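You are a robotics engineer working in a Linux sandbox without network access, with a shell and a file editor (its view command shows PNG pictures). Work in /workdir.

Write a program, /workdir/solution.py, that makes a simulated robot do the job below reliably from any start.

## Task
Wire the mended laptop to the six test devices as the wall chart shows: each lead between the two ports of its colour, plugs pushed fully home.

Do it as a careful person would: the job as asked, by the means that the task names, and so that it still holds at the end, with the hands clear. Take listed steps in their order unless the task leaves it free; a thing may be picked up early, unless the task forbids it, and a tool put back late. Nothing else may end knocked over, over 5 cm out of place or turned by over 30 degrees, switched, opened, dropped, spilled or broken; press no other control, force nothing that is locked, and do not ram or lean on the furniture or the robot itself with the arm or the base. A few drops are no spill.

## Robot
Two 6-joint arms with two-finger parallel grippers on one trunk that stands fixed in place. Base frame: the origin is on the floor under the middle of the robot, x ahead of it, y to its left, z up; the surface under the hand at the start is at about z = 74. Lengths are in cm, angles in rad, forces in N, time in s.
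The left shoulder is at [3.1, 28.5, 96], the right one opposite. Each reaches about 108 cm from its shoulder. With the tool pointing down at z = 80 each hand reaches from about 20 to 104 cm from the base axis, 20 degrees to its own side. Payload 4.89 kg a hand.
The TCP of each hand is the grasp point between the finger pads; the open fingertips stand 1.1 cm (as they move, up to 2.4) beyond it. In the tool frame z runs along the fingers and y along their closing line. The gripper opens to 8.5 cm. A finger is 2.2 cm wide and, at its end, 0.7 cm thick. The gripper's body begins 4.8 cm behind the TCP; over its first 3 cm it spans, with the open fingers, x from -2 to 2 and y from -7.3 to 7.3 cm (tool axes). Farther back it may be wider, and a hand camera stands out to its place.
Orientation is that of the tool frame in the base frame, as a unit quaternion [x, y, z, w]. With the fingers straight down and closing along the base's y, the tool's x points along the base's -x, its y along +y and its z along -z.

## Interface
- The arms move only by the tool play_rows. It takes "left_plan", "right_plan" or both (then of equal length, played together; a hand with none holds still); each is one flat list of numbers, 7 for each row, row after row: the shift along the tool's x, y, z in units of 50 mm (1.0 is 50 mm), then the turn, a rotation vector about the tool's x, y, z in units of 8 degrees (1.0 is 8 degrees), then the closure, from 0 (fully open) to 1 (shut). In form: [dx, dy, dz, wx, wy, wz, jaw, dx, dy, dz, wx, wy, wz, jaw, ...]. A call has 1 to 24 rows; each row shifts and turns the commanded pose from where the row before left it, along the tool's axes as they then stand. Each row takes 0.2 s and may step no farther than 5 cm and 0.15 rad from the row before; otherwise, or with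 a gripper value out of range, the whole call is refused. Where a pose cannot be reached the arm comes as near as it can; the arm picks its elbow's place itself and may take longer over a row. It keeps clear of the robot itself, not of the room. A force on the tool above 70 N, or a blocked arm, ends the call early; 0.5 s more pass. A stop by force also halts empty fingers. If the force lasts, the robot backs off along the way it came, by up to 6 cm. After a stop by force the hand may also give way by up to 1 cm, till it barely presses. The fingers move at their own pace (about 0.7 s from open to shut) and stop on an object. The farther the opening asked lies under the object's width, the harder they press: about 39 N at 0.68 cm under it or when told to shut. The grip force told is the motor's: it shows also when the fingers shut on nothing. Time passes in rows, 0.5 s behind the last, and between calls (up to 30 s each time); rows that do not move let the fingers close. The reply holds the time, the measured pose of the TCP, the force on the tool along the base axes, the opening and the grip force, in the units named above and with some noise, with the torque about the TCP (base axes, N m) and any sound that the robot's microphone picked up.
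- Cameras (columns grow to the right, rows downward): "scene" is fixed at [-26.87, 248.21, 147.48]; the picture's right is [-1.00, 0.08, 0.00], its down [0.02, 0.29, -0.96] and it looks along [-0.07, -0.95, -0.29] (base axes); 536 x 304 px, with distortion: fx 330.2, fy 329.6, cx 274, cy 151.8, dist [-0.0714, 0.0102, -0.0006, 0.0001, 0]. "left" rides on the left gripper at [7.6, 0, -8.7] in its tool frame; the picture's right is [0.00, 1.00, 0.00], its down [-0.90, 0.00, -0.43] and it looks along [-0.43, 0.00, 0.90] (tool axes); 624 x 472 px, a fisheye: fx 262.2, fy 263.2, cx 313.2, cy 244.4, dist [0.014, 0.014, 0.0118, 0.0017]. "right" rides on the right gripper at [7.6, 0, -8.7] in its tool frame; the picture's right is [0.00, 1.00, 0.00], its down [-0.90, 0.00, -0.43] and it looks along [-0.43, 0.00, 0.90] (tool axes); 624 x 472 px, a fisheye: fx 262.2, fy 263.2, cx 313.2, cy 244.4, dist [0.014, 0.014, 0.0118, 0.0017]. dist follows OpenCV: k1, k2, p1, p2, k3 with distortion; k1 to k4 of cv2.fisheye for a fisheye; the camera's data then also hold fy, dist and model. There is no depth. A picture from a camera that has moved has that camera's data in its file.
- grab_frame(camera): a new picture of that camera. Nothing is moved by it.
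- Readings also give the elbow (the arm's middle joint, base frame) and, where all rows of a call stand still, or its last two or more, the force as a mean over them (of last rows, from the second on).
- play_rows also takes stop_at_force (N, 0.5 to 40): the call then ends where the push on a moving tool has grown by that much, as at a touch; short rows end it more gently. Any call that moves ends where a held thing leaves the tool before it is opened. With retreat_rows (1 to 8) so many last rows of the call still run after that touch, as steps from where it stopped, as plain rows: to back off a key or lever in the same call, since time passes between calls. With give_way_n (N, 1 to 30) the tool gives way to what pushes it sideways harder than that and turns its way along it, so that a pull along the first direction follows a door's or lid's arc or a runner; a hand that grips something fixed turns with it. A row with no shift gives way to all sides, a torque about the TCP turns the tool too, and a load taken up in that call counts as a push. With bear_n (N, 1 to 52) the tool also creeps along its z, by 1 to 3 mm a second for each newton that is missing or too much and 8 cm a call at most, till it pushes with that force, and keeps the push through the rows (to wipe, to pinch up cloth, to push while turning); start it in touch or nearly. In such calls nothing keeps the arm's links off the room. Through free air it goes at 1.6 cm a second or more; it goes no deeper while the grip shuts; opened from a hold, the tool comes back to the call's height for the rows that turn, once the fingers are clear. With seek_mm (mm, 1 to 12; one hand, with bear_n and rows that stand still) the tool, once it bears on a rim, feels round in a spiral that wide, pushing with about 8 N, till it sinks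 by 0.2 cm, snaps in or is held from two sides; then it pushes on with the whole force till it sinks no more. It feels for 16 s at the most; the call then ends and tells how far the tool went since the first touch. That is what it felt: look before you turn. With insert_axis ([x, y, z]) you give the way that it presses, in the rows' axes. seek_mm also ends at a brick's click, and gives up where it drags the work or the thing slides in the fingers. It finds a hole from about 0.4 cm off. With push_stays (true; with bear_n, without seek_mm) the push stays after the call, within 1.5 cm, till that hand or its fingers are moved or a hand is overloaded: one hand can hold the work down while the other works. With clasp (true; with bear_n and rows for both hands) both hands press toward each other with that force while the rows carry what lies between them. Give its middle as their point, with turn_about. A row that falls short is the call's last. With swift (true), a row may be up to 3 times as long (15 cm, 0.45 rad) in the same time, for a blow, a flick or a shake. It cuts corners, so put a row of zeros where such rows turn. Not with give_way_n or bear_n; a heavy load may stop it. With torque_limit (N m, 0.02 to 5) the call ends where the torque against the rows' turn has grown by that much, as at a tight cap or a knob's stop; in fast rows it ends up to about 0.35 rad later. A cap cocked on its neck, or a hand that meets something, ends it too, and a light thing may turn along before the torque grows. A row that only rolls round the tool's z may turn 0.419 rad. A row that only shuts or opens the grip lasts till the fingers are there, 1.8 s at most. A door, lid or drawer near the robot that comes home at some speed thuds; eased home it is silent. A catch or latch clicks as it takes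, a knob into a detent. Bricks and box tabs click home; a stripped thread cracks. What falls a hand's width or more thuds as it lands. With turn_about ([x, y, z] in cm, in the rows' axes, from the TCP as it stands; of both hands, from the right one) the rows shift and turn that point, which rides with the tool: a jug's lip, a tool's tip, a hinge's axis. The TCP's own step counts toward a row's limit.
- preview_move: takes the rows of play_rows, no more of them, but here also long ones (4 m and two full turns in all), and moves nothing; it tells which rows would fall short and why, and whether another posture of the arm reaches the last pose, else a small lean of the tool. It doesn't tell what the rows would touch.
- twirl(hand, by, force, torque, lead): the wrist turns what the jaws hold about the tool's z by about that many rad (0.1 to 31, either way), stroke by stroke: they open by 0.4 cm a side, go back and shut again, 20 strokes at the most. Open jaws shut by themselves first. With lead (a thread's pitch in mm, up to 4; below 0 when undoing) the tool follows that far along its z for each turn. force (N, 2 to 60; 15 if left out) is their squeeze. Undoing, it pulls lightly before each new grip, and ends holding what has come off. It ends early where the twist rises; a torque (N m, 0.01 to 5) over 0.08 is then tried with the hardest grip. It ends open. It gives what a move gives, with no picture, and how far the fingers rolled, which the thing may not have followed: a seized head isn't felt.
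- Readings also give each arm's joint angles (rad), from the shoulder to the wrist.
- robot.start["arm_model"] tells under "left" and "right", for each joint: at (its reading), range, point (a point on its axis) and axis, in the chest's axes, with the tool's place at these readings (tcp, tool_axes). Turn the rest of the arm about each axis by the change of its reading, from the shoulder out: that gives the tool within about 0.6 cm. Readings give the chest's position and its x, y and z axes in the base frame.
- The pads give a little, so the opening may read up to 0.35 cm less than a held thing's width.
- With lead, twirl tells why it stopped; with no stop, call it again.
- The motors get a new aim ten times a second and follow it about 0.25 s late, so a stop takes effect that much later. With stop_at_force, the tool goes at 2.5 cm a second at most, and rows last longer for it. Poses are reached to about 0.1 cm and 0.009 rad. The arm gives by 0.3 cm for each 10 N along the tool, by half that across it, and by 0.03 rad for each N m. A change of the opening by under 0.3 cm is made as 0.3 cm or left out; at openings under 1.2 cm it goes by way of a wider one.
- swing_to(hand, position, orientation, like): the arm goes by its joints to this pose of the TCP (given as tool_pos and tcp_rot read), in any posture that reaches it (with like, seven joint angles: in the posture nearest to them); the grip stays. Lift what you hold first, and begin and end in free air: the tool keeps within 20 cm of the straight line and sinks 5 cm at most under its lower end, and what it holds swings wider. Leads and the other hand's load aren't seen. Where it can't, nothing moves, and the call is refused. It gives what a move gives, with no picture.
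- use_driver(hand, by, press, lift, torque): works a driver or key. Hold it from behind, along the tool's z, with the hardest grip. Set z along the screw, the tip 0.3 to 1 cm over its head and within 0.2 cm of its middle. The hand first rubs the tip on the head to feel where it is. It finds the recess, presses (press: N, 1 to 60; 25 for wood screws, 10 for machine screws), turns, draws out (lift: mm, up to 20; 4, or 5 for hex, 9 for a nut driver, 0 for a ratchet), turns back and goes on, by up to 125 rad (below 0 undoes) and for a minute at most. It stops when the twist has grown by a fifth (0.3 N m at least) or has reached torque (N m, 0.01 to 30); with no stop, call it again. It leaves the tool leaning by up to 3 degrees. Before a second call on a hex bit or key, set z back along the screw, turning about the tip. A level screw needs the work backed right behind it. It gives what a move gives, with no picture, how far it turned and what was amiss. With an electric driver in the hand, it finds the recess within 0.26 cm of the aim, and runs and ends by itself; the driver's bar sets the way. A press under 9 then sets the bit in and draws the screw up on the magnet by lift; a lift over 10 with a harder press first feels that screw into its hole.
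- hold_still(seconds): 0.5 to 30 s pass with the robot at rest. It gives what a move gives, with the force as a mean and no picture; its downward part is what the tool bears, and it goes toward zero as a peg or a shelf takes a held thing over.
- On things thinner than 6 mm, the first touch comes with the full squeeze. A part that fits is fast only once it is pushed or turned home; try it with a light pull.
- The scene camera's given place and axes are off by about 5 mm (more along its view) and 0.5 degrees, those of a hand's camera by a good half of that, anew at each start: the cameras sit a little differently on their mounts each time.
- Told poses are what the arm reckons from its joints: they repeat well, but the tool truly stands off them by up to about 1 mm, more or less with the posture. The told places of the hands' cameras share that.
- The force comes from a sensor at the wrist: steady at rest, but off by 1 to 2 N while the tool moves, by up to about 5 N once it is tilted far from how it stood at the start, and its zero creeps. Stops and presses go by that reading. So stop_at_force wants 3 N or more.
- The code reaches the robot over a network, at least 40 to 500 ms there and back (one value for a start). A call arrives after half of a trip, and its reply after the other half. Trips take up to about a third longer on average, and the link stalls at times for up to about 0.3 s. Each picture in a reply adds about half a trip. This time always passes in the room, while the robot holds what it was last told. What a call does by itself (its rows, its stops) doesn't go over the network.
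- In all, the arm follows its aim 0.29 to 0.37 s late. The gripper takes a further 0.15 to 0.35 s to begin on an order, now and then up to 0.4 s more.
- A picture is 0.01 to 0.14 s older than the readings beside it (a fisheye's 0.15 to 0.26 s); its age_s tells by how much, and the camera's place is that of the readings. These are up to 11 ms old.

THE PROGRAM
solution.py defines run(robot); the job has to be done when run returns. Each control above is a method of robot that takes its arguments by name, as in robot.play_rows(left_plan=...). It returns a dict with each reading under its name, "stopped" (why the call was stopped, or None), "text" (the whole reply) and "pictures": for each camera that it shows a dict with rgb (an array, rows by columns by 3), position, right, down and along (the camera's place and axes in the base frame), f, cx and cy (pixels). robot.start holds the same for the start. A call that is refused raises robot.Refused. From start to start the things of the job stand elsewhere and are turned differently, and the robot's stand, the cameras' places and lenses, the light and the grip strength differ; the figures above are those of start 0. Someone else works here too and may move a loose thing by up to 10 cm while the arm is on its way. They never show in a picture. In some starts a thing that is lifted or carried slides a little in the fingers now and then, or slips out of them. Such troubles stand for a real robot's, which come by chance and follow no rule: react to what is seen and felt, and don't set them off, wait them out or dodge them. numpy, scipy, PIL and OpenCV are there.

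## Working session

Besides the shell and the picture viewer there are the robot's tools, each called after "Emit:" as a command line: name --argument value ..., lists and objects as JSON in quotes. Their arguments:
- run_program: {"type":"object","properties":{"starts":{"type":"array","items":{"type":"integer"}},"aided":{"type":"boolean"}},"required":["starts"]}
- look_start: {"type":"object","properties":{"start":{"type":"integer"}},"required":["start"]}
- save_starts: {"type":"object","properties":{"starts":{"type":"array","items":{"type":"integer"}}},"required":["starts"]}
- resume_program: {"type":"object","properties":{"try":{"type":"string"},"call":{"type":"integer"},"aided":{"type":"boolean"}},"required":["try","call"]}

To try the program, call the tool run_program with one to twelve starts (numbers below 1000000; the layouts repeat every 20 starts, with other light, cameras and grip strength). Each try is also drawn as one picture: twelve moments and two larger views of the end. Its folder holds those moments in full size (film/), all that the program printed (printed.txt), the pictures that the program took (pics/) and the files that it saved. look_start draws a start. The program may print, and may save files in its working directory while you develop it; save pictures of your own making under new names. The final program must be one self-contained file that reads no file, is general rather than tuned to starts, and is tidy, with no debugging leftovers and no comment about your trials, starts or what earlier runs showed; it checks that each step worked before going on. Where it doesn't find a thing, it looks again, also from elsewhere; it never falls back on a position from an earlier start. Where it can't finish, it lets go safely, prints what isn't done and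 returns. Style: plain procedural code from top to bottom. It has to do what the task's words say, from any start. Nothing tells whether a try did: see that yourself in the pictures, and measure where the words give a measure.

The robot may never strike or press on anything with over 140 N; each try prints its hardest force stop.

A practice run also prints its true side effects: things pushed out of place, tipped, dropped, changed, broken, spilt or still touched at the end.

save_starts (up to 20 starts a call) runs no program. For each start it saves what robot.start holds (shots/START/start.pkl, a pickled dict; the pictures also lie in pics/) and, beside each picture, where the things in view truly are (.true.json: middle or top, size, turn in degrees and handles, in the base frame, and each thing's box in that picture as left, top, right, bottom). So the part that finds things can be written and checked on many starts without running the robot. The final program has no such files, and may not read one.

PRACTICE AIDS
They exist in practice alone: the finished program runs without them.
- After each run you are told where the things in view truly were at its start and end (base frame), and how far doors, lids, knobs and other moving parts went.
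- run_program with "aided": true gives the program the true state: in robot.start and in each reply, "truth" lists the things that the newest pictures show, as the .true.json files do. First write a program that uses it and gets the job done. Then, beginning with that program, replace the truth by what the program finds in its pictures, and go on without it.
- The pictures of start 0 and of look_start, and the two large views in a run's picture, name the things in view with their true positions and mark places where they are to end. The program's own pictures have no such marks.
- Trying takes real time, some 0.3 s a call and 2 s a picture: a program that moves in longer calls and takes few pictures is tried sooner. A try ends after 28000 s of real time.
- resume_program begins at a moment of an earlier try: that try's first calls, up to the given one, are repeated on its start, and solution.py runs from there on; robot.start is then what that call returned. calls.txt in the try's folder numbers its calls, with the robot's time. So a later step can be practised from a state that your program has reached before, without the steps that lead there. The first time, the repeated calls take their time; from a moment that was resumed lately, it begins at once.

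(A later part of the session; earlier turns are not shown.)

```bash
cd /workdir && cat src/a_const.py src/b_camera.py src/c_rig.py
```

```text
"""Wire the laptop to its six test devices.

Each hand calibrates its camera on its own fingers, measures the ports on its
side of the rack, and then takes the plugs one at a time: look from above, free
the plug if another lead is in the way, grip, carry, push home, check.
Lengths are in cm, angles in degrees unless a name says otherwise.
"""
import math

import cv2
import numpy as np
from scipy.ndimage import gaussian_filter, map_coordinates
from scipy.optimize import least_squares, linear_sum_assignment
from scipy.spatial.transform import Rotation

# ---------------------------------------------------------------- the things

BENCH_Z = 74.0
NEAREST_X = 36.0        # nothing is laid nearer to the bench's edge
GRAIN = 0.125           # cell of the bench maps
UP = np.array([0.0, 0.0, 1.0])

# Hue (degrees) and chroma of each lead, relative to the bench. White has neither.
TINTS = {"yellow": (82, 0.45), "red": (31, 0.70), "purple": (-62, 0.42),
         "blue": (-108, 0.62), "green": (158, 0.55)}

# Length, width and height of each plug's body and of its metal tip.
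BODY = {"yellow": (3.0, 1.1, 1.1), "blue": (2.9, 1.5, 1.3), "purple": (3.0, 2.1, 1.1),
        "red": (3.0, 1.7, 1.0), "white": (3.0, 1.7, 1.0), "green": (2.7, 1.0, 1.0)}
TIP = {"yellow": (0.9, 0.55, 0.55), "blue": (1.2, 1.2, 0.85), "purple": (0.9, 1.4, 0.45),
       "red": (0.9, 1.2, 0.45), "white": (0.9, 1.2, 0.45), "green": (1.4, 0.35, 0.35)}
ROUNDING = {"yellow": 0.09, "blue": 0.12, "purple": 0.09, "red": 0.09, "white": 0.08, "green": 0.07}
ROUND_TIPS = ("yellow", "green")
COLOURS = tuple(BODY)
BOOT = 0.9              # strain relief behind the body
CABLE = 0.4             # its thickness
CABLE_LENGTH = 42.0
HOME = 0.3              # a seated plug seems to stand off its port by less than this
MOST_TRIES = 9          # with one plug, in one round
LANE = 4.2              # a waiting plug lies this far inside its device's port
WAITING = 13.0          # and this far from the rack, as linked cables may push it there

# The rack's frame: origin on the bench under the middle of the port face,
# x into the rack, y along it, z up. A coloured label sits under every port.
LAPTOP_SLOTS = (-10.0, -6.0, -2.0, 2.0, 6.0, 10.0)
DEVICE_SLOTS = (-38.5, -30.2, -22.0, 22.0, 30.2, 38.5)
PORT_HEIGHT = 4.35
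LABEL_HEIGHT = 1.55
RACK_HALF_LENGTH = 44.0
WORK_HALF_LENGTH = 39.0     # farther out, an arm may meet the room
RACK_TOP = 7.0
DEVICE_TOPS = {"green": 13.8, "purple": 12.0, "yellow": 8.6}

# ----------------------------------------------------------------- the hands

SIDES = {"right": -1, "left": 1}
FINGERS_DOWN = np.diag([-1.0, 1.0, -1.0])
FULL_GAP = 8.53
FINGER_REACH = 2.42     # nearly shut fingertips, beyond the TCP
FINGER_HALF = 1.1
FINGER_THICK = 0.7
TOUCH_GIVE = 0.06       # how far the fingertips seem to sink into the bench at a touch
STIFFNESS = 32.0        # of the arm, in N for each cm
PLAY = 0.45             # between each finger and a thing about to be gripped
WIDE_PLAY = 1.7         # on letting go of a loose thing, which may twist and catch between the fingers
GRIP_BACK = 1.75        # from the front of a plug's body to the middle of the pads
CARRY_HEIGHT = 7.8      # of the TCP over the bench, clear of the hanging cables
WRIST_RANGE = 130.0     # of the hand's heading
LEAN = 12.0             # keeps the gripper's body off the tall devices
LOW_LEAN = 30.0         # reaches in under the seated plugs

CAMERA_AT = np.array([7.63, 0.0, -8.66])
CAMERA_AXES = np.array([[0, 1, 0], [-0.9028, 0, -0.43], [-0.43, 0, 0.9028]])
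FINGER_ROW = 258        # the gripper never shows above this row of its camera's picture

# Straight pieces of the open gripper's outline (tool frame, one finger's side).
OUTLINE = np.array([
    [[-1.095, -4.265, 0.586], [-1.099, -4.265, -2.344]],
    [[0.622, -4.265, 1.056], [-0.498, -4.265, 1.054]],
    [[0.980, -4.829, 0.857], [1.010, -4.322, 0.815]],
    [[0.717, -5.582, -2.137], [0.697, -5.585, -0.071]],
    [[1.677, -3.121, -4.744], [1.743, -2.119, -5.920]],
    [[1.797, -2.809, -6.911], [1.779, -3.861, -5.680]],
    [[1.245, -7.051, -6.297], [1.228, -7.326, -4.280]],
    [[-1.177, -6.171, -4.274], [-1.144, -5.831, -6.726]],
    [[1.103, -1.372, -4.940], [1.099, -0.719, -4.947]]])

# Boxes (x, y and z ranges, tool frame) that hold the nearly shut hand.
HAND_BOXES = (((-1.1, 1.1), (-2.9, 2.9), (-1.5, 2.4)),
              ((-1.3, 1.3), (-4.5, 4.5), (-4.0, -1.5)),
              ((-2.0, 2.0), (-6.8, 6.8), (-10.0, -4.0)),
              ((-5.8, 3.8), (-3.8, 3.8), (-12.5, -8.3)),
              ((6.0, 10.0), (-1.8, 1.8), (-12.0, -8.0)))
# ------------------------------------------------------------------ geometry

def turn(axis, degrees):
    return Rotation.from_euler(axis, degrees, degrees=True).as_matrix()


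def heading_axes(heading):
    """Unit vectors ahead and to the left for a heading on the bench."""
    frame = turn("z", heading)
    return frame[:, 0], frame[:, 1]


def tool_frame(heading, lean):
    """Fingers down, closing across the heading, their tips leaning ahead."""
    return turn("z", heading) @ turn("y", -lean) @ FINGERS_DOWN


def pose_on_bench(place, heading, lean):
    """The tool's pose with the fingertips just touching the bench at a place."""
    frame = tool_frame(heading, lean)
    tips = [*place, BENCH_Z + FINGER_HALF * math.sin(math.radians(lean))]
    return tips - FINGER_REACH * frame[:, 2], frame


def wrap(degrees):
    return (degrees + 180.0) % 360.0 - 180.0


def box_corners(xs, ys, zs):
    return np.array([[x, y, z] for x in xs for y in ys for z in zs], float)


# ------------------------------------------------------------------- cameras

def make_view(picture, mount, on_tool=False):
    """A picture with its camera's corrected pose, in the base or the tool frame."""
    told = np.array([picture["right"], picture["down"], picture["along"]], float)
    axes, at = (CAMERA_AXES, CAMERA_AT) if on_tool else (told, np.array(picture["position"]))
    return {"rgb": picture["rgb"], "dist": np.array(picture["dist"], float),
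            "focal": np.array([picture["f"], picture["fy"]]),
            "centre": np.array([picture["cx"], picture["cy"]]) - 0.5,
            "at": at + axes.T @ CAMERA_AXES @ mount[:3],
            "axes": Rotation.from_rotvec(mount[3:6]).as_matrix() @ axes}


def project(view, points):
    """Pixels of points, by the fisheye model."""
    local = (np.asarray(points, float) - view["at"]) @ view["axes"].T
    radius = np.hypot(local[..., 0], local[..., 1]) + 1e-12
    angle = np.arctan2(radius, local[..., 2])
    bent = angle * np.polyval([*view["dist"][::-1], 1.0], angle * angle)
    return view["centre"] + view["focal"] * local[..., :2] * (bent / radius)[..., None]


def sample(image, pixels):
    return map_coordinates(image, [pixels[..., 1], pixels[..., 0]], order=1, mode="constant")


def resample(view, points):
    """The colours that the camera sees at a grid of points."""
    pixels = project(view, points).astype(np.float32)
    return cv2.remap(view["rgb"].astype(np.float32), pixels[..., 0], pixels[..., 1], cv2.INTER_LINEAR)


def brightness(view):
    return gaussian_filter(view["rgb"].astype(float).mean(axis=2), 0.6)


def peak_offset(before, peak, after):
    """Where a parabola through three even samples tops, in steps from the middle one."""
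    return np.clip(0.5 * (before - after) / np.minimum(before - 2 * peak + after, -1e-9), -1, 1)


def find_edges(image, points, normals, reach):
    """The steepest rise of the image along each normal, and its size."""
    steps = np.arange(-reach - 1, reach + 1.01, 0.25)
    values = sample(image, points[:, None] + normals[:, None] * steps[:, None])
    rise = values[:, 8:] - values[:, :-8]
    best = np.clip(rise.argmax(axis=1), 1, rise.shape[1] - 2)
    before, peak, after = (rise[np.arange(len(best)), best + k] for k in (-1, 0, 1))
    offset = steps[4 + best] + 0.25 * peak_offset(before, peak, after)
    return points + normals * offset[:, None], peak


def fit_mount(picture):
    """The camera's shift and turn on its mount, from the open gripper's outline; or None."""
    lines = np.concatenate([OUTLINE, OUTLINE[:, ::-1] * [1, -1, 1]])
    along = np.repeat(lines[:, 1] - lines[:, 0], 8, axis=0)
    share = np.tile(np.linspace(0, 1, 8), len(lines))[:, None]
    points = np.repeat(lines[:, 0], 8, axis=0) + along * share
    spread = np.array([0.36, 0.34, 0.55, 0.005, 0.005, 0.005, 0.5])
    mount = np.zeros(7)     # the last entry is how far the outline seems swollen, in pixels
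    grey = brightness(make_view(picture, mount))
    for reach in (16, 10, 6, 3, 2):
        view = make_view(picture, mount, on_tool=True)
        pixels = project(view, points)
        tangents = project(view, points + 1e-3 * along) - pixels
        normals = tangents[:, ::-1] * [1, -1] / np.linalg.norm(tangents, axis=1)[:, None]
        edges, rise = find_edges(grey, pixels, normals, reach)

        def misfit(trial):
            moved = project(make_view(picture, trial, on_tool=True), points)
            return np.r_[(((moved - edges) * normals).sum(axis=1) + trial[6])[rise > 25], trial / spread]

        fit = least_squares(misfit, mount, loss="cauchy", f_scale=max(0.3, reach / 5), x_scale=spread)
        mount = fit.x
    return mount if np.sum(np.abs(fit.fun[:-7]) < 0.6) > 0.72 * len(points) else None


def opponents(ratio):
    """The red-green and yellow-blue parts of colours given relative to grey."""
    red, green, blue = np.moveaxis(ratio, -1, 0)
    return (red - green) / math.sqrt(2), (red + green - 2 * blue) / math.sqrt(6)


def tint_maps(ratio, most=1.0):
    """How fully each pixel shows each lead's colour, given colours relative to grey."""
    a, b = opponents(ratio)
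    hue, chroma = np.degrees(np.arctan2(b, a)), np.hypot(a, b) / np.maximum(ratio.mean(axis=-1), 0.3)
    return {colour: np.clip((28 - np.abs(wrap(hue - own_hue))) / 10, 0, 1)
            * np.clip((chroma - 0.05) / (0.8 * own_chroma), 0, most)
            for colour, (own_hue, own_chroma) in TINTS.items()}


def grey_balanced(view):
    """The picture relative to the colour of its light, plain parts."""
    rgb = view["rgb"].astype(np.float32)
    pixels = rgb[::4, ::4].reshape(-1, 3)
    level = pixels.mean(axis=1)
    return rgb / np.median(pixels[level >= np.percentile(level, 60)], axis=0)


def lead_image(view, colour):
    """An image that rises with a lead's colour."""
    ratio = gaussian_filter(grey_balanced(view), (0.6, 0.6, 0))
    if colour == "white":
        return 0.5 * np.log(ratio.mean(axis=2) + 0.3)
    hue, chroma = TINTS[colour]
    along, across = np.moveaxis(np.stack(opponents(ratio), axis=-1) @ turn("z", hue)[:2, :2], -1, 0)
    return np.maximum(along - 0.8 * np.abs(across), 0) / chroma
# ------------------------------------------------------------------ the rack

def rack_point(rack, local):
    return rack["origin"] + np.asarray(local, float) @ turn("z", rack["heading"]).T


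def rack_local(rack, points):
    return (np.asarray(points, float) - rack["origin"]) @ turn("z", rack["heading"])


def label_points(slots):
    """Rack points near the upper and lower edge of each label, where no lettering is."""
    return np.array([[[0, slot + (2.3 if abs(slot) > 15 else 1.1) * across, LABEL_HEIGHT + up]
                      for across in (-1, 0, 1) for up in (-0.8, 0.8)] for slot in slots])


def find_rack(views):
    """Place the rack by its row of labels and read their colours; or None."""
    slots = LAPTOP_SLOTS + DEVICE_SLOTS
    labels = label_points(slots)
    tints = [tint_maps(grey_balanced(view)) for view in views]
    tinted = [gaussian_filter(np.max(list(maps.values()), axis=0), 0.7) for maps in tints]
    gaps = np.array([[0, side * y, LABEL_HEIGHT] for side in (-1, 1) for y in (13, 15, 17, 26.1, 34.35)])
    probes = np.vstack([labels.reshape(-1, 3), gaps])
    weights = np.r_[np.ones(labels.size // 3), np.full(len(gaps), -3.0)]

    best = np.array([80.0, 0.0, 0.0])
    for span, step in (((22, 24, 12), (1.0, 1.0, 3.0)), ((1.5, 1.5, 3), (0.25, 0.25, 0.5))):
        xs, ys, headings = (mid + np.arange(-s, s + 1e-6, d) for mid, s, d in zip(best, span, step))
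        origins = box_corners(xs, ys, [BENCH_Z])
        scores = np.zeros((len(headings), len(origins)))
        for i, heading in enumerate(headings):
            points = origins[:, None] + probes @ turn("z", heading).T
            for view, image in zip(views, tinted):
                scores[i] += sample(image, project(view, points)) @ weights
        i, j = np.unravel_index(scores.argmax(), scores.shape)
        best = np.array([*origins[j, :2], headings[i]])
    rack = {"origin": np.array([best[0], best[1], BENCH_Z]), "heading": best[2], "ports": []}

    for group in (LAPTOP_SLOTS, DEVICE_SLOTS):
        points = rack_point(rack, label_points(group))
        match = np.max([[sample(maps[colour], project(view, points)).mean(axis=1) for colour in TINTS]
                        for view, maps in zip(views, tints)], axis=0)
        match = np.vstack([match, 1 - match.max(axis=0)])
        for row, column in zip(*linear_sum_assignment(-match)):
            if match[row, column] < 0.4:
                return None
            rack["ports"].append({"colour": [*TINTS, "white"][row], "slot": group[column],
                                  "place": None, "filled": False, "home": False})
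    return rack


def spot_port(view, rack, port, centre, reach):
    """The pixel of a port's middle, looked for round a point of the port face; or None."""
    grain = 0.025
    _, width, height = TIP[port["colour"]]
    half = np.array([width, height]) / 2 + 0.03
    size = np.ceil((half + 0.17) / grain).astype(int)
    y, z = np.meshgrid(*(np.arange(-n, n + 1) * grain for n in size))
    if port["colour"] in ROUND_TIPS:
        outside = np.hypot(y, z) - half[0]
    else:
        outside = np.maximum(np.abs(y) - half[0], np.abs(z) - half[1])
    pattern = np.where(outside < 0, 0.0, np.where(outside < 0.09, 1.0, 0.5)).astype(np.float32)
    pattern = cv2.GaussianBlur(pattern, (0, 0), 1.8)

    size = size + int(reach / grain)
    y, z = np.meshgrid(*(np.arange(-n, n + 1) * grain for n in size))
    left = heading_axes(rack["heading"])[1]
    face = resample(view, centre + y[..., None] * left + z[..., None] * UP).mean(axis=2)
    match = cv2.matchTemplate(face, pattern, cv2.TM_CCOEFF_NORMED)
    row, column = np.unravel_index(match[1:-1, 1:-1].argmax(), match[1:-1, 1:-1].shape)
    near = match[row:row + 3, column:column + 3]
    if near[1, 1] < 0.6 or near.max() > near[1, 1]:
        return None
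    shift_y = column + 1 + peak_offset(*near[1]) - match.shape[1] // 2
    shift_z = row + 1 + peak_offset(*near[:, 1]) - match.shape[0] // 2
    return project(view, centre + grain * (shift_y * left + shift_z * UP))


def fit_ports(view, rack, ports):
    """Refit the rack's pose to the ports in one close picture; or None."""
    local = np.array([[0, port["slot"], PORT_HEIGHT] for port in ports])
    middle = local.mean(axis=0)
    spread = np.array([1.0, 1.0, 0.3, 1.0])

    def moved(change):
        heading = rack["heading"] + change[3]
        origin = rack_point(rack, middle) + change[:3] - turn("z", heading) @ middle
        return dict(rack, origin=origin, heading=heading)

    change = np.zeros(4)
    for reach in (0.9, 0.25):
        guess = moved(change)
        spots = [spot_port(view, guess, port, centre, reach)
                 for port, centre in zip(ports, rack_point(guess, local))]
        seen = [i for i, spot in enumerate(spots) if spot is not None]
        if len(seen) < 3:
            return None

        def misfit(trial):
            pixels = project(view, rack_point(moved(trial), local[seen]))
            return np.r_[(pixels - [spots[i] for i in seen]).ravel(), 0.2 * trial / spread]

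        fit = least_squares(misfit, change, loss="soft_l1", f_scale=0.4)
        change = fit.x
    errors = np.linalg.norm(fit.fun[:-4].reshape(-1, 2), axis=1)
    return moved(change) if np.sum(errors < 0.8) >= max(3, len(seen) - 1) else None


def hand_points(rack, position, frame):
    """Points throughout the nearly shut hand, in the rack's frame."""
    points = np.vstack([box_corners(*(np.linspace(low, high, 7) for low, high in box)) for box in HAND_BOXES])
    return rack_local(rack, position + points @ frame.T)


def clears_rack(rack, position, frame, margin):
    """Whether the hand in this pose keeps off the rack and the devices on it."""
    x, y, z = hand_points(rack, position, frame).T
    top = np.where(np.abs(y) < RACK_HALF_LENGTH + margin, RACK_TOP, -np.inf)
    for port in rack["ports"]:
        if port["slot"] in DEVICE_SLOTS:
            top[np.abs(y - port["slot"]) < 4.2 + margin] = DEVICE_TOPS.get(port["colour"], RACK_TOP)
    return not np.any((x > -margin) & (z < top + margin))


def hand_clears(rack, position, frame):
    """Whether the hand in this pose keeps well off the rack and the seated plugs."""
    x, y, z = hand_points(rack, position, frame).T
    return clears_rack(rack, position, frame, 0.6) and not any(
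        np.any((x > -4.4) & (np.abs(y - port["slot"]) < 1.5) & (np.abs(z - PORT_HEIGHT) < 1.0))
        for port in rack["ports"] if port["filled"])
```

```bash
cd /workdir && cat src/d_plugs.py src/d_plugs2.py src/e_motion.py
```

```text
# ----------------------------------------------------------------- the leads

def disc(radius):
    size = 2 * round(radius / GRAIN) + 1
    return cv2.getStructuringElement(cv2.MORPH_ELLIPSE, (size, size))


def scan_bench(view, rack, reach=30.0):
    """Maps of the bench round the camera's foot: how fully each cell shows each lead."""
    corner = view["at"][:2] - reach
    xs, ys = np.meshgrid(*(start + np.arange(0, 2 * reach, GRAIN) for start in corner))
    points = np.stack([xs, ys, np.full_like(xs, BENCH_Z + 0.5)], axis=-1)
    pixels = project(view, points)
    seen = ((rack_local(rack, points)[..., 0] < -0.2) & (pixels[..., 1] > 2) & (pixels[..., 1] < FINGER_ROW)
            & (np.linalg.norm(pixels - view["centre"], axis=-1) < 295))
    rgb = resample(view, points)
    rgb[~seen] = np.median(rgb[seen], axis=0)

    coarse = cv2.resize(rgb, None, fx=0.25, fy=0.25, interpolation=cv2.INTER_AREA).astype(np.uint8)
    plain = np.maximum(cv2.resize(cv2.medianBlur(coarse, 25), rgb.shape[1::-1]), 1).astype(np.float32)
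    ratio = cv2.GaussianBlur(rgb / plain, (0, 0), 0.7)
    maps = {colour: np.minimum(cells / np.percentile(np.r_[cells[cells > 0.6], 1.0], 70), 1)
            for colour, cells in tint_maps(ratio, most=3.0).items()}

    # White stands out from the shade that surrounds it, even on an overexposed bench.
    light = ratio.mean(axis=2)
    tinted = cv2.dilate((np.max(list(maps.values()), axis=0) > 0.4).astype(np.uint8), disc(GRAIN)) > 0
    shade = cv2.morphologyEx(np.where(tinted, 1.0, light), cv2.MORPH_OPEN, disc(1.3))
    contrast = 0.12 + np.minimum(255 / plain.mean(axis=2) - 1, 0.3)
    maps["white"] = np.clip(2 * (light - shade) / contrast - 0.5, 0, 1) * (light > 0.97) * ~tinted
    seated = {colour: [] for colour in COLOURS}
    for port in rack["ports"]:
        if port["filled"]:
            sight = rack_point(rack, [-2.0, port["slot"], PORT_HEIGHT]) - view["at"]
            seated[port["colour"]].append((view["at"] + sight * (BENCH_Z + 0.5 - view["at"][2]) / sight[2])[:2])
    return {"corner": corner, "foot": view["at"][:2], "seen": seen.astype(np.float32), "seated": seated,
            "maps": {colour: (cells * seen).astype(np.float32) for colour, cells in maps.items()}}


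def read_map(scan, cells, places):
    return sample(cells, (np.asarray(places)[..., :2] - scan["corner"]) / GRAIN)


def lay_out(local, place, heading):
    """Bench points of (ahead, left) offsets from one or more places with headings."""
    angle = np.radians(np.asarray(heading, float))[..., None]
    ahead, left = np.asarray(local, float).T
    offsets = np.stack([ahead * np.cos(angle) - left * np.sin(angle),
                        ahead * np.sin(angle) + left * np.cos(angle)], axis=-1)
    return np.asarray(place)[..., None, :2] + offsets


def patch(aheads, lefts):
    return np.array([[ahead, left] for ahead in aheads for left in lefts], float)


def plug_pattern(colour):
    """Offsets from a plug's middle, weighted by whether its colour belongs there."""
    length, width, _ = BODY[colour]
    end, side = length / 2, width / 2
    tip_lefts = (-side - 0.1, side + 0.1) if colour == "white" else (-0.3, 0, 0.3)
    parts = ((patch(np.linspace(0.15 - end, end - 0.15, 9), np.array([-1, -0.7, 0.7, 1]) * (side - 0.15)), 0.8),
             (patch(-end - np.array([0.3, 0.7, 1.1, 1.5]), [0]), 0.2),
             (patch(np.linspace(-end, end, 7), [-side - 0.3, side + 0.3]), -0.5),
             (patch(-end - np.array([0.35, 0.8]), [-0.75, 0.75]), -0.2),
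             (patch(end + np.array([0.3, 0.6]), tip_lefts), -0.2),
             (patch(end + TIP[colour][0] + np.array([0.4, 0.9]), [-0.6, -0.2, 0.2, 0.6]), -0.3))
    return (np.vstack([points for points, _ in parts]),
            np.concatenate([np.full(len(points), weight / len(points)) for points, weight in parts]))


def other_leads(scan, colour):
    """How fully each cell shows any lead but this one."""
    return np.max([cells for other, cells in scan["maps"].items() if other != colour], axis=0)


def find_plugs(scan, colour):
    """The likeliest places of the lead's two plugs in the scan."""
    cells = cv2.GaussianBlur(scan["maps"][colour], (0, 0), 0.8)
    hidden = np.minimum(cv2.dilate(other_leads(scan, colour), disc(GRAIN)), 1 - cells)
    pattern, weights = plug_pattern(colour)
    fan = lay_out(patch((3.2, 4.2), [0]), [0, 0], np.arange(-36, 37, 6)).reshape(-1, 2)

    def fit(places, headings):
        """Where the lead ends, the parts that other leads hide get the benefit of the doubt."""
        points = lay_out(pattern, places, headings)
        ends = np.clip(1 - 2 * read_map(scan, cells, lay_out(fan, places, headings)).max(axis=-1), 0, 1)
        doubt = np.minimum(0.7 * read_map(scan, hidden, points) @ np.maximum(weights, 0), 0.2)
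        return read_map(scan, cells, points) @ weights + ends * doubt

    thick = cv2.blur(cells, (7, 7))[::2, ::2]
    rows, columns = np.nonzero(thick > max(0.35, np.sort(thick, axis=None)[-800]))
    places = scan["corner"] + 2 * GRAIN * np.c_[columns, rows]
    headings = np.arange(-180.0, 180.0, 15.0)
    scores = fit(places[:, None], headings[None])
    for place in scan["seated"][colour]:
        scores[np.linalg.norm(places - place, axis=1) < 1.5] = 0

    plugs = []
    while len(plugs) < 2 and scores.size and scores.max() > 0.4:
        i, j = np.unravel_index(scores.argmax(), scores.shape)
        best = np.r_[places[i], headings[j]]
        for step in (0.12, 0.06, 0.03):
            trials = best + box_corners(*[np.arange(-2, 3)] * 3) * [step, step, 35 * step]
            fits = fit(trials[:, :2], trials[:, 2])
            best = trials[fits.argmax()]
        ahead, left = turn("z", best[2])[:2, :2].T @ (places - best[:2]).T
        scores[(np.abs(ahead) < 3.0) & (np.abs(left) < BODY[colour][1] / 2 + 0.5)] = 0
        seen = read_map(scan, scan["seen"], lay_out(pattern[weights > 0], best[:2], best[2]))
        if fits.max() > 0.5 and seen.mean() > 0.9:
            plugs.append({"colour": colour, "place": best[:2], "heading": wrap(best[2]), "scan": scan,
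                          "trust": fits.max() - 0.008 * np.linalg.norm(best[:2] - scan["foot"])})
    return plugs


def trace_cable(plug, length=28.0, step=0.5):
    """Rows of x, y and heading along the cable, from the plug's boot on, as far as it shows."""
    scan = plug["scan"]
    cells = cv2.GaussianBlur(scan["maps"][plug["colour"]], (0, 0), 1.0)
    cells = np.maximum(cells, 0.3 * other_leads(scan, plug["colour"]))
    boot = lay_out([[-BODY[plug["colour"]][0] / 2 - BOOT, 0]], plug["place"], plug["heading"])[0]
    paths, totals = np.array([[[*boot, plug["heading"] + 180, 1.0]]]), np.zeros(1)
    bends = np.array([-20, -12, -6, 0, 6, 12, 20])
    for _ in range(int(length / step)):
        headings = (paths[:, -1, 2, None] + bends).ravel()
        paths = np.repeat(paths, len(bends), axis=0)
        places = lay_out([[step, 0]], paths[:, -1, :2], headings)[:, 0]
        support = read_map(scan, cells, places)
        totals = (totals[:, None] - (bends / 45) ** 2).ravel() + support
        keep = np.argsort(-totals)[:150]
        paths = np.concatenate([paths, np.c_[places, headings, support][:, None]], axis=1)[keep]
        totals = totals[keep]
    return paths[0, :np.cumsum(paths[0, :, 3] - 0.35).argmax() + 1, :3]


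def bench_to_rack(rack, places):
    """Depth (below zero before the port face) and place along the rack of bench points."""
    return (np.asarray(places) - rack["origin"][:2]) @ turn("z", rack["heading"])[:2, :2]


def find_entry(rack, plug, place, heading, lean):
    """Where the shut fingers can come down between the cables, to slide from there to a place over the plug."""
    scan = plug["scan"]
    offsets = patch(np.arange(-3, 3.1, 0.5), np.arange(-3, 3.1, 0.5))
    entries = lay_out(offsets, place, heading)
    tips = lay_out(patch(np.linspace(-2.0, 1.4, 18), np.linspace(-1.0, 1.0, 11)), entries, heading)
    ahead, left = np.moveaxis((tips - place) @ turn("z", plug["heading"])[:2, :2], -1, 0)
    taken = np.maximum(read_map(scan, other_leads(scan, plug["colour"]), tips), 1 - read_map(scan, scan["seen"], tips))
    taken += read_map(scan, scan["maps"][plug["colour"]], tips) * (np.abs(left) > 1.4 + 0.2 * np.abs(ahead))
    costs = 60 * taken.mean(axis=1) + np.linalg.norm(offsets, axis=1) + np.maximum(0, -offsets[:, 0])
    return next((entry for entry in entries[np.argsort(costs)]
                 if hand_clears(rack, *pose_on_bench(entry, heading, lean))), place)


def plan_grip(rack, plug):
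    """How the hand gets round the plug: squarely, or else leaning and turned to keep off the rack; or None."""
    length, width, height = BODY[plug["colour"]]
    place = lay_out([[length / 2 - GRIP_BACK, 0]], plug["place"], plug["heading"])[0]
    reverse = 0.0 if abs(plug["heading"]) < WRIST_RANGE else -math.copysign(180.0, plug["heading"])
    along = plug["heading"] + reverse
    for lean, most_skew in ((LEAN, 0), (LOW_LEAN, 0), (LEAN, 25), (LOW_LEAN, 25)):
        skew = np.clip(rack["heading"] - along, -most_skew, most_skew)
        if hand_clears(rack, *pose_on_bench(place, along + skew, lean)):
            return {"place": place, "heading": along + skew, "lean": lean, "reverse": reverse,
                    "entry": find_entry(rack, plug, place, along + skew, lean), "top": height + 0.25,
                    "gap": width + 2 * PLAY + 2 * FINGER_HALF * math.sin(math.radians(abs(skew))),
                    "square": lean == LEAN and skew == 0 and reverse == 0}
    return None


def pinch_play(plug, place, heading):
    """The widest play at which the fingers find bare bench on both sides of the plug's cable; or None."""
    scan = plug["scan"]
    others = np.maximum(other_leads(scan, plug["colour"]), 1 - scan["seen"])
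    for play in (1.2, 0.8, PLAY):
        reach = CABLE / 2 + play + FINGER_THICK + 0.25
        zone = patch(np.arange(-1, 1.01, 0.08) * (FINGER_HALF + play), np.arange(-reach, reach, GRAIN))
        points = lay_out(zone, place, heading)
        beside = read_map(scan, scan["maps"][plug["colour"]], points) * (np.abs(zone[:, 1]) > play + 0.1)
        if np.sum(np.maximum(beside, read_map(scan, others, points)) > 0.5) < 6:
            return play
    return None


def overreach(rack, colour, places, length):
    """By how much the places lie farther from the lead's seated end, if it has one, than this much cable reaches."""
    for port in rack["ports"]:
        if port["colour"] == colour and port["filled"]:
            return np.maximum(0, np.linalg.norm(bench_to_rack(rack, places) - [-4.0, port["slot"]], axis=-1) - length)
    return 0.0


def free_room(scan, plug):
    """A map of the distance to the nearest thing that stays behind when the plug is moved."""
    taken = (np.max(list(scan["maps"].values()), axis=0) > 0.5).astype(np.uint8)
    own = np.vstack([lay_out([[2.0, 0]], plug["place"], plug["heading"]), plug["cable"][:28, :2]])
    moving = cv2.polylines(np.zeros_like(taken), [np.int32((own - scan["corner"]) / GRAIN)], False, 1, 20)
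    taken[(moving > 0) & (scan["maps"][plug["colour"]] > 0.1)] = 0
    taken = cv2.morphologyEx(taken, cv2.MORPH_OPEN, np.ones((2, 2), np.uint8))
    return cv2.distanceTransform(1 - taken, cv2.DIST_L2, 3) * GRAIN * scan["seen"]


def spot_costs(scan, room, rack, places, headings):
    """How badly each place and heading suits a plug: crowded, near an edge or turned away."""
    body, boot, tail = np.moveaxis(lay_out([[0, 0], [-3, 0], [-7, 0]], places, headings), -2, 0)
    depth, aside = bench_to_rack(rack, places).T
    return (-np.interp(read_map(scan, room, body), [0, 3, 7], [0, 9, 12]) - np.minimum(read_map(scan, room, boot), 2)
            + np.abs(wrap(headings - rack["heading"])) / 30 + 2 * np.maximum(0, WAITING - 1 + depth)
            + 2 * np.maximum(0, np.abs(aside) - WORK_HALF_LENGTH) + 2 * np.maximum(0, NEAREST_X - tail[:, 0]))


def bare_spot(rack, plug, aside, keep):
    """A place to lay the plug down, kept to a place along the rack with this weight."""
    scan = plug["overview"]
    local = patch(np.arange(-28, -7), aside + np.arange(-16, 16.1, 0.5))
    places = lay_out(local, rack["origin"], rack["heading"])
    costs = (spot_costs(scan, free_room(scan, plug), rack, places, np.full(len(places), rack["heading"]))
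             + 2 * overreach(rack, plug["colour"], places, CABLE_LENGTH - 18)
             + keep * np.abs(local[:, 1] - aside) + 0.25 * np.abs(local[:, 0] + WAITING))
    return places[costs.argmin()]


def trail(chain, shifts):
    """Where a chain of points comes to lie when its first is dragged by each of the shifts."""
    links = np.linalg.norm(np.diff(chain, axis=0), axis=1)
    chains = np.repeat(chain[None], len(shifts), axis=0)
    for _ in range(20):
        chains[:, 0] += shifts / 20
        for i, link in enumerate(links):
            away = chains[:, i + 1] - chains[:, i]
            chains[:, i + 1] = chains[:, i] + link * away / np.linalg.norm(away, axis=1, keepdims=True)
    return chains


def plan_pulls(rack, plug):
    """Ways to trail the plug to a bare spot by its cable, best first."""
    scan, cable = plug["scan"], plug["cable"]
    room = free_room(plug["overview"], plug)
    barriers = cv2.dilate(other_leads(scan, plug["colour"]), disc(1.5))
    bearings, distances = patch(np.arange(0, 360, 15), (4, 6, 8, 10, 12, 15, 18)).T
    shifts = distances[:, None] * lay_out([[1, 0]], [0, 0], bearings)[:, 0]
    plans = []
    for i in range(3, len(cable) - 2, 2):
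        place, heading = cable[i, :2], wrap(2 * cable[i, 2]) / 2
        play = pinch_play(plug, place, heading)
        if play is None or not hand_clears(rack, *pose_on_bench(place, heading, 0)):
            continue
        chains = trail(np.vstack([cable[i::-3, :2], plug["place"]]), shifts)
        links = np.diff(chains, axis=1)
        headings = np.degrees(np.arctan2(links[..., 1], links[..., 0]))
        way = np.linspace(place + 0 * shifts, place + shifts, 12)
        depth, aside = bench_to_rack(rack, way[-1]).T
        beyond = (overreach(rack, plug["colour"], way[-1], CABLE_LENGTH - 8 - i / 2) + np.maximum(0, 9 + depth)
                  + np.maximum(0, np.abs(aside) - WORK_HALF_LENGTH) + np.maximum(0, NEAREST_X - way[-1, :, 0]))
        costs = (spot_costs(plug["overview"], room, rack, chains[:, -1], headings[:, -1]) + 3 * beyond - 3 * play
                 + 0.2 * i + 0.1 * distances + 1.5 * distances * read_map(scan, barriers, way[2:]).mean(axis=0))
        best = costs.argmin()
        plans.append({"place": place, "heading": heading, "lean": 0.0, "entry": place, "top": 5.5,
                      "gap": CABLE + 2 * play, "cost": costs[best], "shift": shifts[best],
                      "swing": wrap(headings[best, 0] - cable[i, 2] + 180)})
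    return sorted(plans, key=lambda plan: plan["cost"])
# ------------------------------------------------------- a plug seen from behind

def edge_pixels(view, colour, middle, axes, end):
    """Pixels on a body's upper front (end 1) or lower rear (end -1) edge, beside its tip and boot."""
    length, width, height = BODY[colour]
    inset = ROUNDING[colour]
    lefts = np.outer([-1, 1], width / 2 - np.array([0.1, 0.15, 0.2])).ravel()
    return project(view, middle + box_corners([end * (length / 2 - inset)], lefts, [end * (height / 2 - inset)]) @ axes.T)


def find_body_edge(view, image, colour, middle, axes, end, reach):
    """The picture row of that edge, looked for round where it is expected; or None."""
    pixels = edge_pixels(view, colour, middle, axes, end)
    steps = end * np.arange(reach + 1, -reach - 1.01, -0.25)
    values = sample(image, pixels + np.outer(steps, [0, 1])[:, None]).mean(axis=1)
    rise = values[8:] - values[:-8]
    best = 1 + rise[1:-1].argmax()
    if rise[best] < (0.06 if end > 0 else 0.025) or rise[best] < rise.max():
        return None
    return pixels[:, 1].mean() + steps[4 + best] - 0.25 * end * peak_offset(*rise[best - 1:best + 2])


def held_plug(colour, rest, ahead=0.0, up=0.0, pitch=0.0):
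    """A plug in the tool frame, shifted and pitched nose down from where its middle would lie at rest."""
    length = BODY[colour][0]
    rise = length / 2 * abs(math.sin(math.radians(pitch)))
    middle, axes = rest + [ahead, 0, up + rise] @ tool_frame(0, LEAN), tool_frame(0, LEAN + pitch).T
    return {"colour": colour, "rest": rest, "up": up, "pitch": pitch, "middle": middle, "axes": axes,
            "tip": middle + (length / 2 + TIP[colour][0]) * axes[:, 0]}


def see_held(view, held):
    """The held plug as its outline shows it; or None."""
    colour, rest = held["colour"], held["rest"]
    image = lead_image(view, colour)
    rows = {end: find_body_edge(view, image, colour, held["middle"], held["axes"], end, 12) for end in (1, -1)}
    if rows[1] is None:
        return None

    def misfit(change):
        trial = held_plug(colour, rest, *change)
        return [edge_pixels(view, colour, trial["middle"], trial["axes"], end)[:, 1].mean() - row
                for end, row in rows.items() if row is not None] + [2 * change[1], (change[2] - held["pitch"]) / 20]

    # One camera can't tell a shift ahead from a shift up. Ahead takes what the place at rest leaves open.
    fit = least_squares(misfit, [0, 0, held["pitch"]], bounds=([-0.1, -2, -45], [0.1, 2, 45]),
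                        x_scale=[0.1, 0.1, 3.0])
    return held_plug(colour, rest, *fit.x)


def plug_standoff(view, rack, port):
    """How far the body of the port's plug stands off the port face; or None if none shows there."""
    colour, axes = port["colour"], turn("z", rack["heading"])
    home = port["place"] - BODY[colour][0] / 2 * axes[:, 0]
    row = find_body_edge(view, lead_image(view, colour), colour, home - 0.4 * axes[:, 0], axes, 1, 9)
    if row is None:
        return None
    at_home, at_one = (edge_pixels(view, colour, home - out * axes[:, 0], axes, 1)[:, 1].mean() for out in (0, 1))
    return (row - at_home) / (at_one - at_home)
# -------------------------------------------------------------------- motion

def pose(arm):
    reading, name = arm["state"]["reading"], arm["name"]
    return (np.array(reading[name + "_tool_pos"], float),
            Rotation.from_quat(reading[name + "_tcp_rot"]).as_matrix())


def finger_gap(arm):
    return arm["state"]["reading"][arm["name"] + "_finger_gap"]


def tool_force(arm):
    return np.array(arm["state"]["reading"][arm["name"] + "_ft_force"], float)


def set_gap(arm, gap):
    """The opening for the rows that follow."""
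    arm["jaw"] = float(np.clip(1 - gap / FULL_GAP, 0, 1))


def plan_rows(arm, waypoints, step=4.5):
    """Rows that lead straight through the poses."""
    rows = []
    position, frame = pose(arm)
    for goal, goal_frame in waypoints:
        shift = np.asarray(goal, float) - position
        twist = Rotation.from_matrix(frame.T @ goal_frame).as_rotvec()
        count = max(1, math.ceil(np.linalg.norm(shift) / step), math.ceil(np.linalg.norm(twist) / 0.14))
        for _ in range(count):
            rows.append([*(frame.T @ shift / count / 5.0), *(np.degrees(twist) / count / 8.0), arm["jaw"]])
            frame = frame @ Rotation.from_rotvec(twist / count).as_matrix()
        position = np.asarray(goal, float)
    return rows


def still_rows(arm, count):
    return [[0, 0, 0, 0, 0, 0, arm["jaw"]]] * count


def play(plans, **limits):
    """Play (arm, rows) pairs together. True if all rows ran."""
    count = max(len(rows) for _, rows in plans)
    state = plans[0][0]["state"]
    for first in range(0, count, 24):
        flat = {arm["name"] + "_plan":
                [float(value) for row in (rows + still_rows(arm, count - len(rows)))[first:first + 24]
                 for value in row]
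                for arm, rows in plans}
        try:
            state["reading"] = state["robot"].play_rows(**flat, **limits)
        except state["robot"].Refused:
            return False
        state["snaps"] += "snap" in str(state["reading"].get("heard"))
        if state["reading"]["stopped"]:
            return False
    return True


def move(arm, *waypoints, step=4.5, rest=0, **limits):
    """Go through the poses, then stand for some rows. True if nothing stopped it."""
    return play([(arm, plan_rows(arm, waypoints, step) + still_rows(arm, rest))], **limits)


def nudge(arm, shift, rows=1, rest=0, **limits):
    """Shift the aim of the hand, whatever load it bears."""
    row = [*(pose(arm)[1].T @ shift / rows / 5.0), 0, 0, 0, arm["jaw"]]
    return play([(arm, [row] * rows + still_rows(arm, rest))], **limits)


def move_both(arms, poses, rest=1):
    return play([(arm, plan_rows(arm, [goal]) + still_rows(arm, rest)) for arm, goal in zip(arms, poses)])


def snapshot(arm):
    return arm["state"]["robot"].grab_frame(camera=arm["name"])["pictures"][arm["name"]]


def look(arm, on_tool=False):
    return make_view(snapshot(arm), arm["mount"], on_tool)
```

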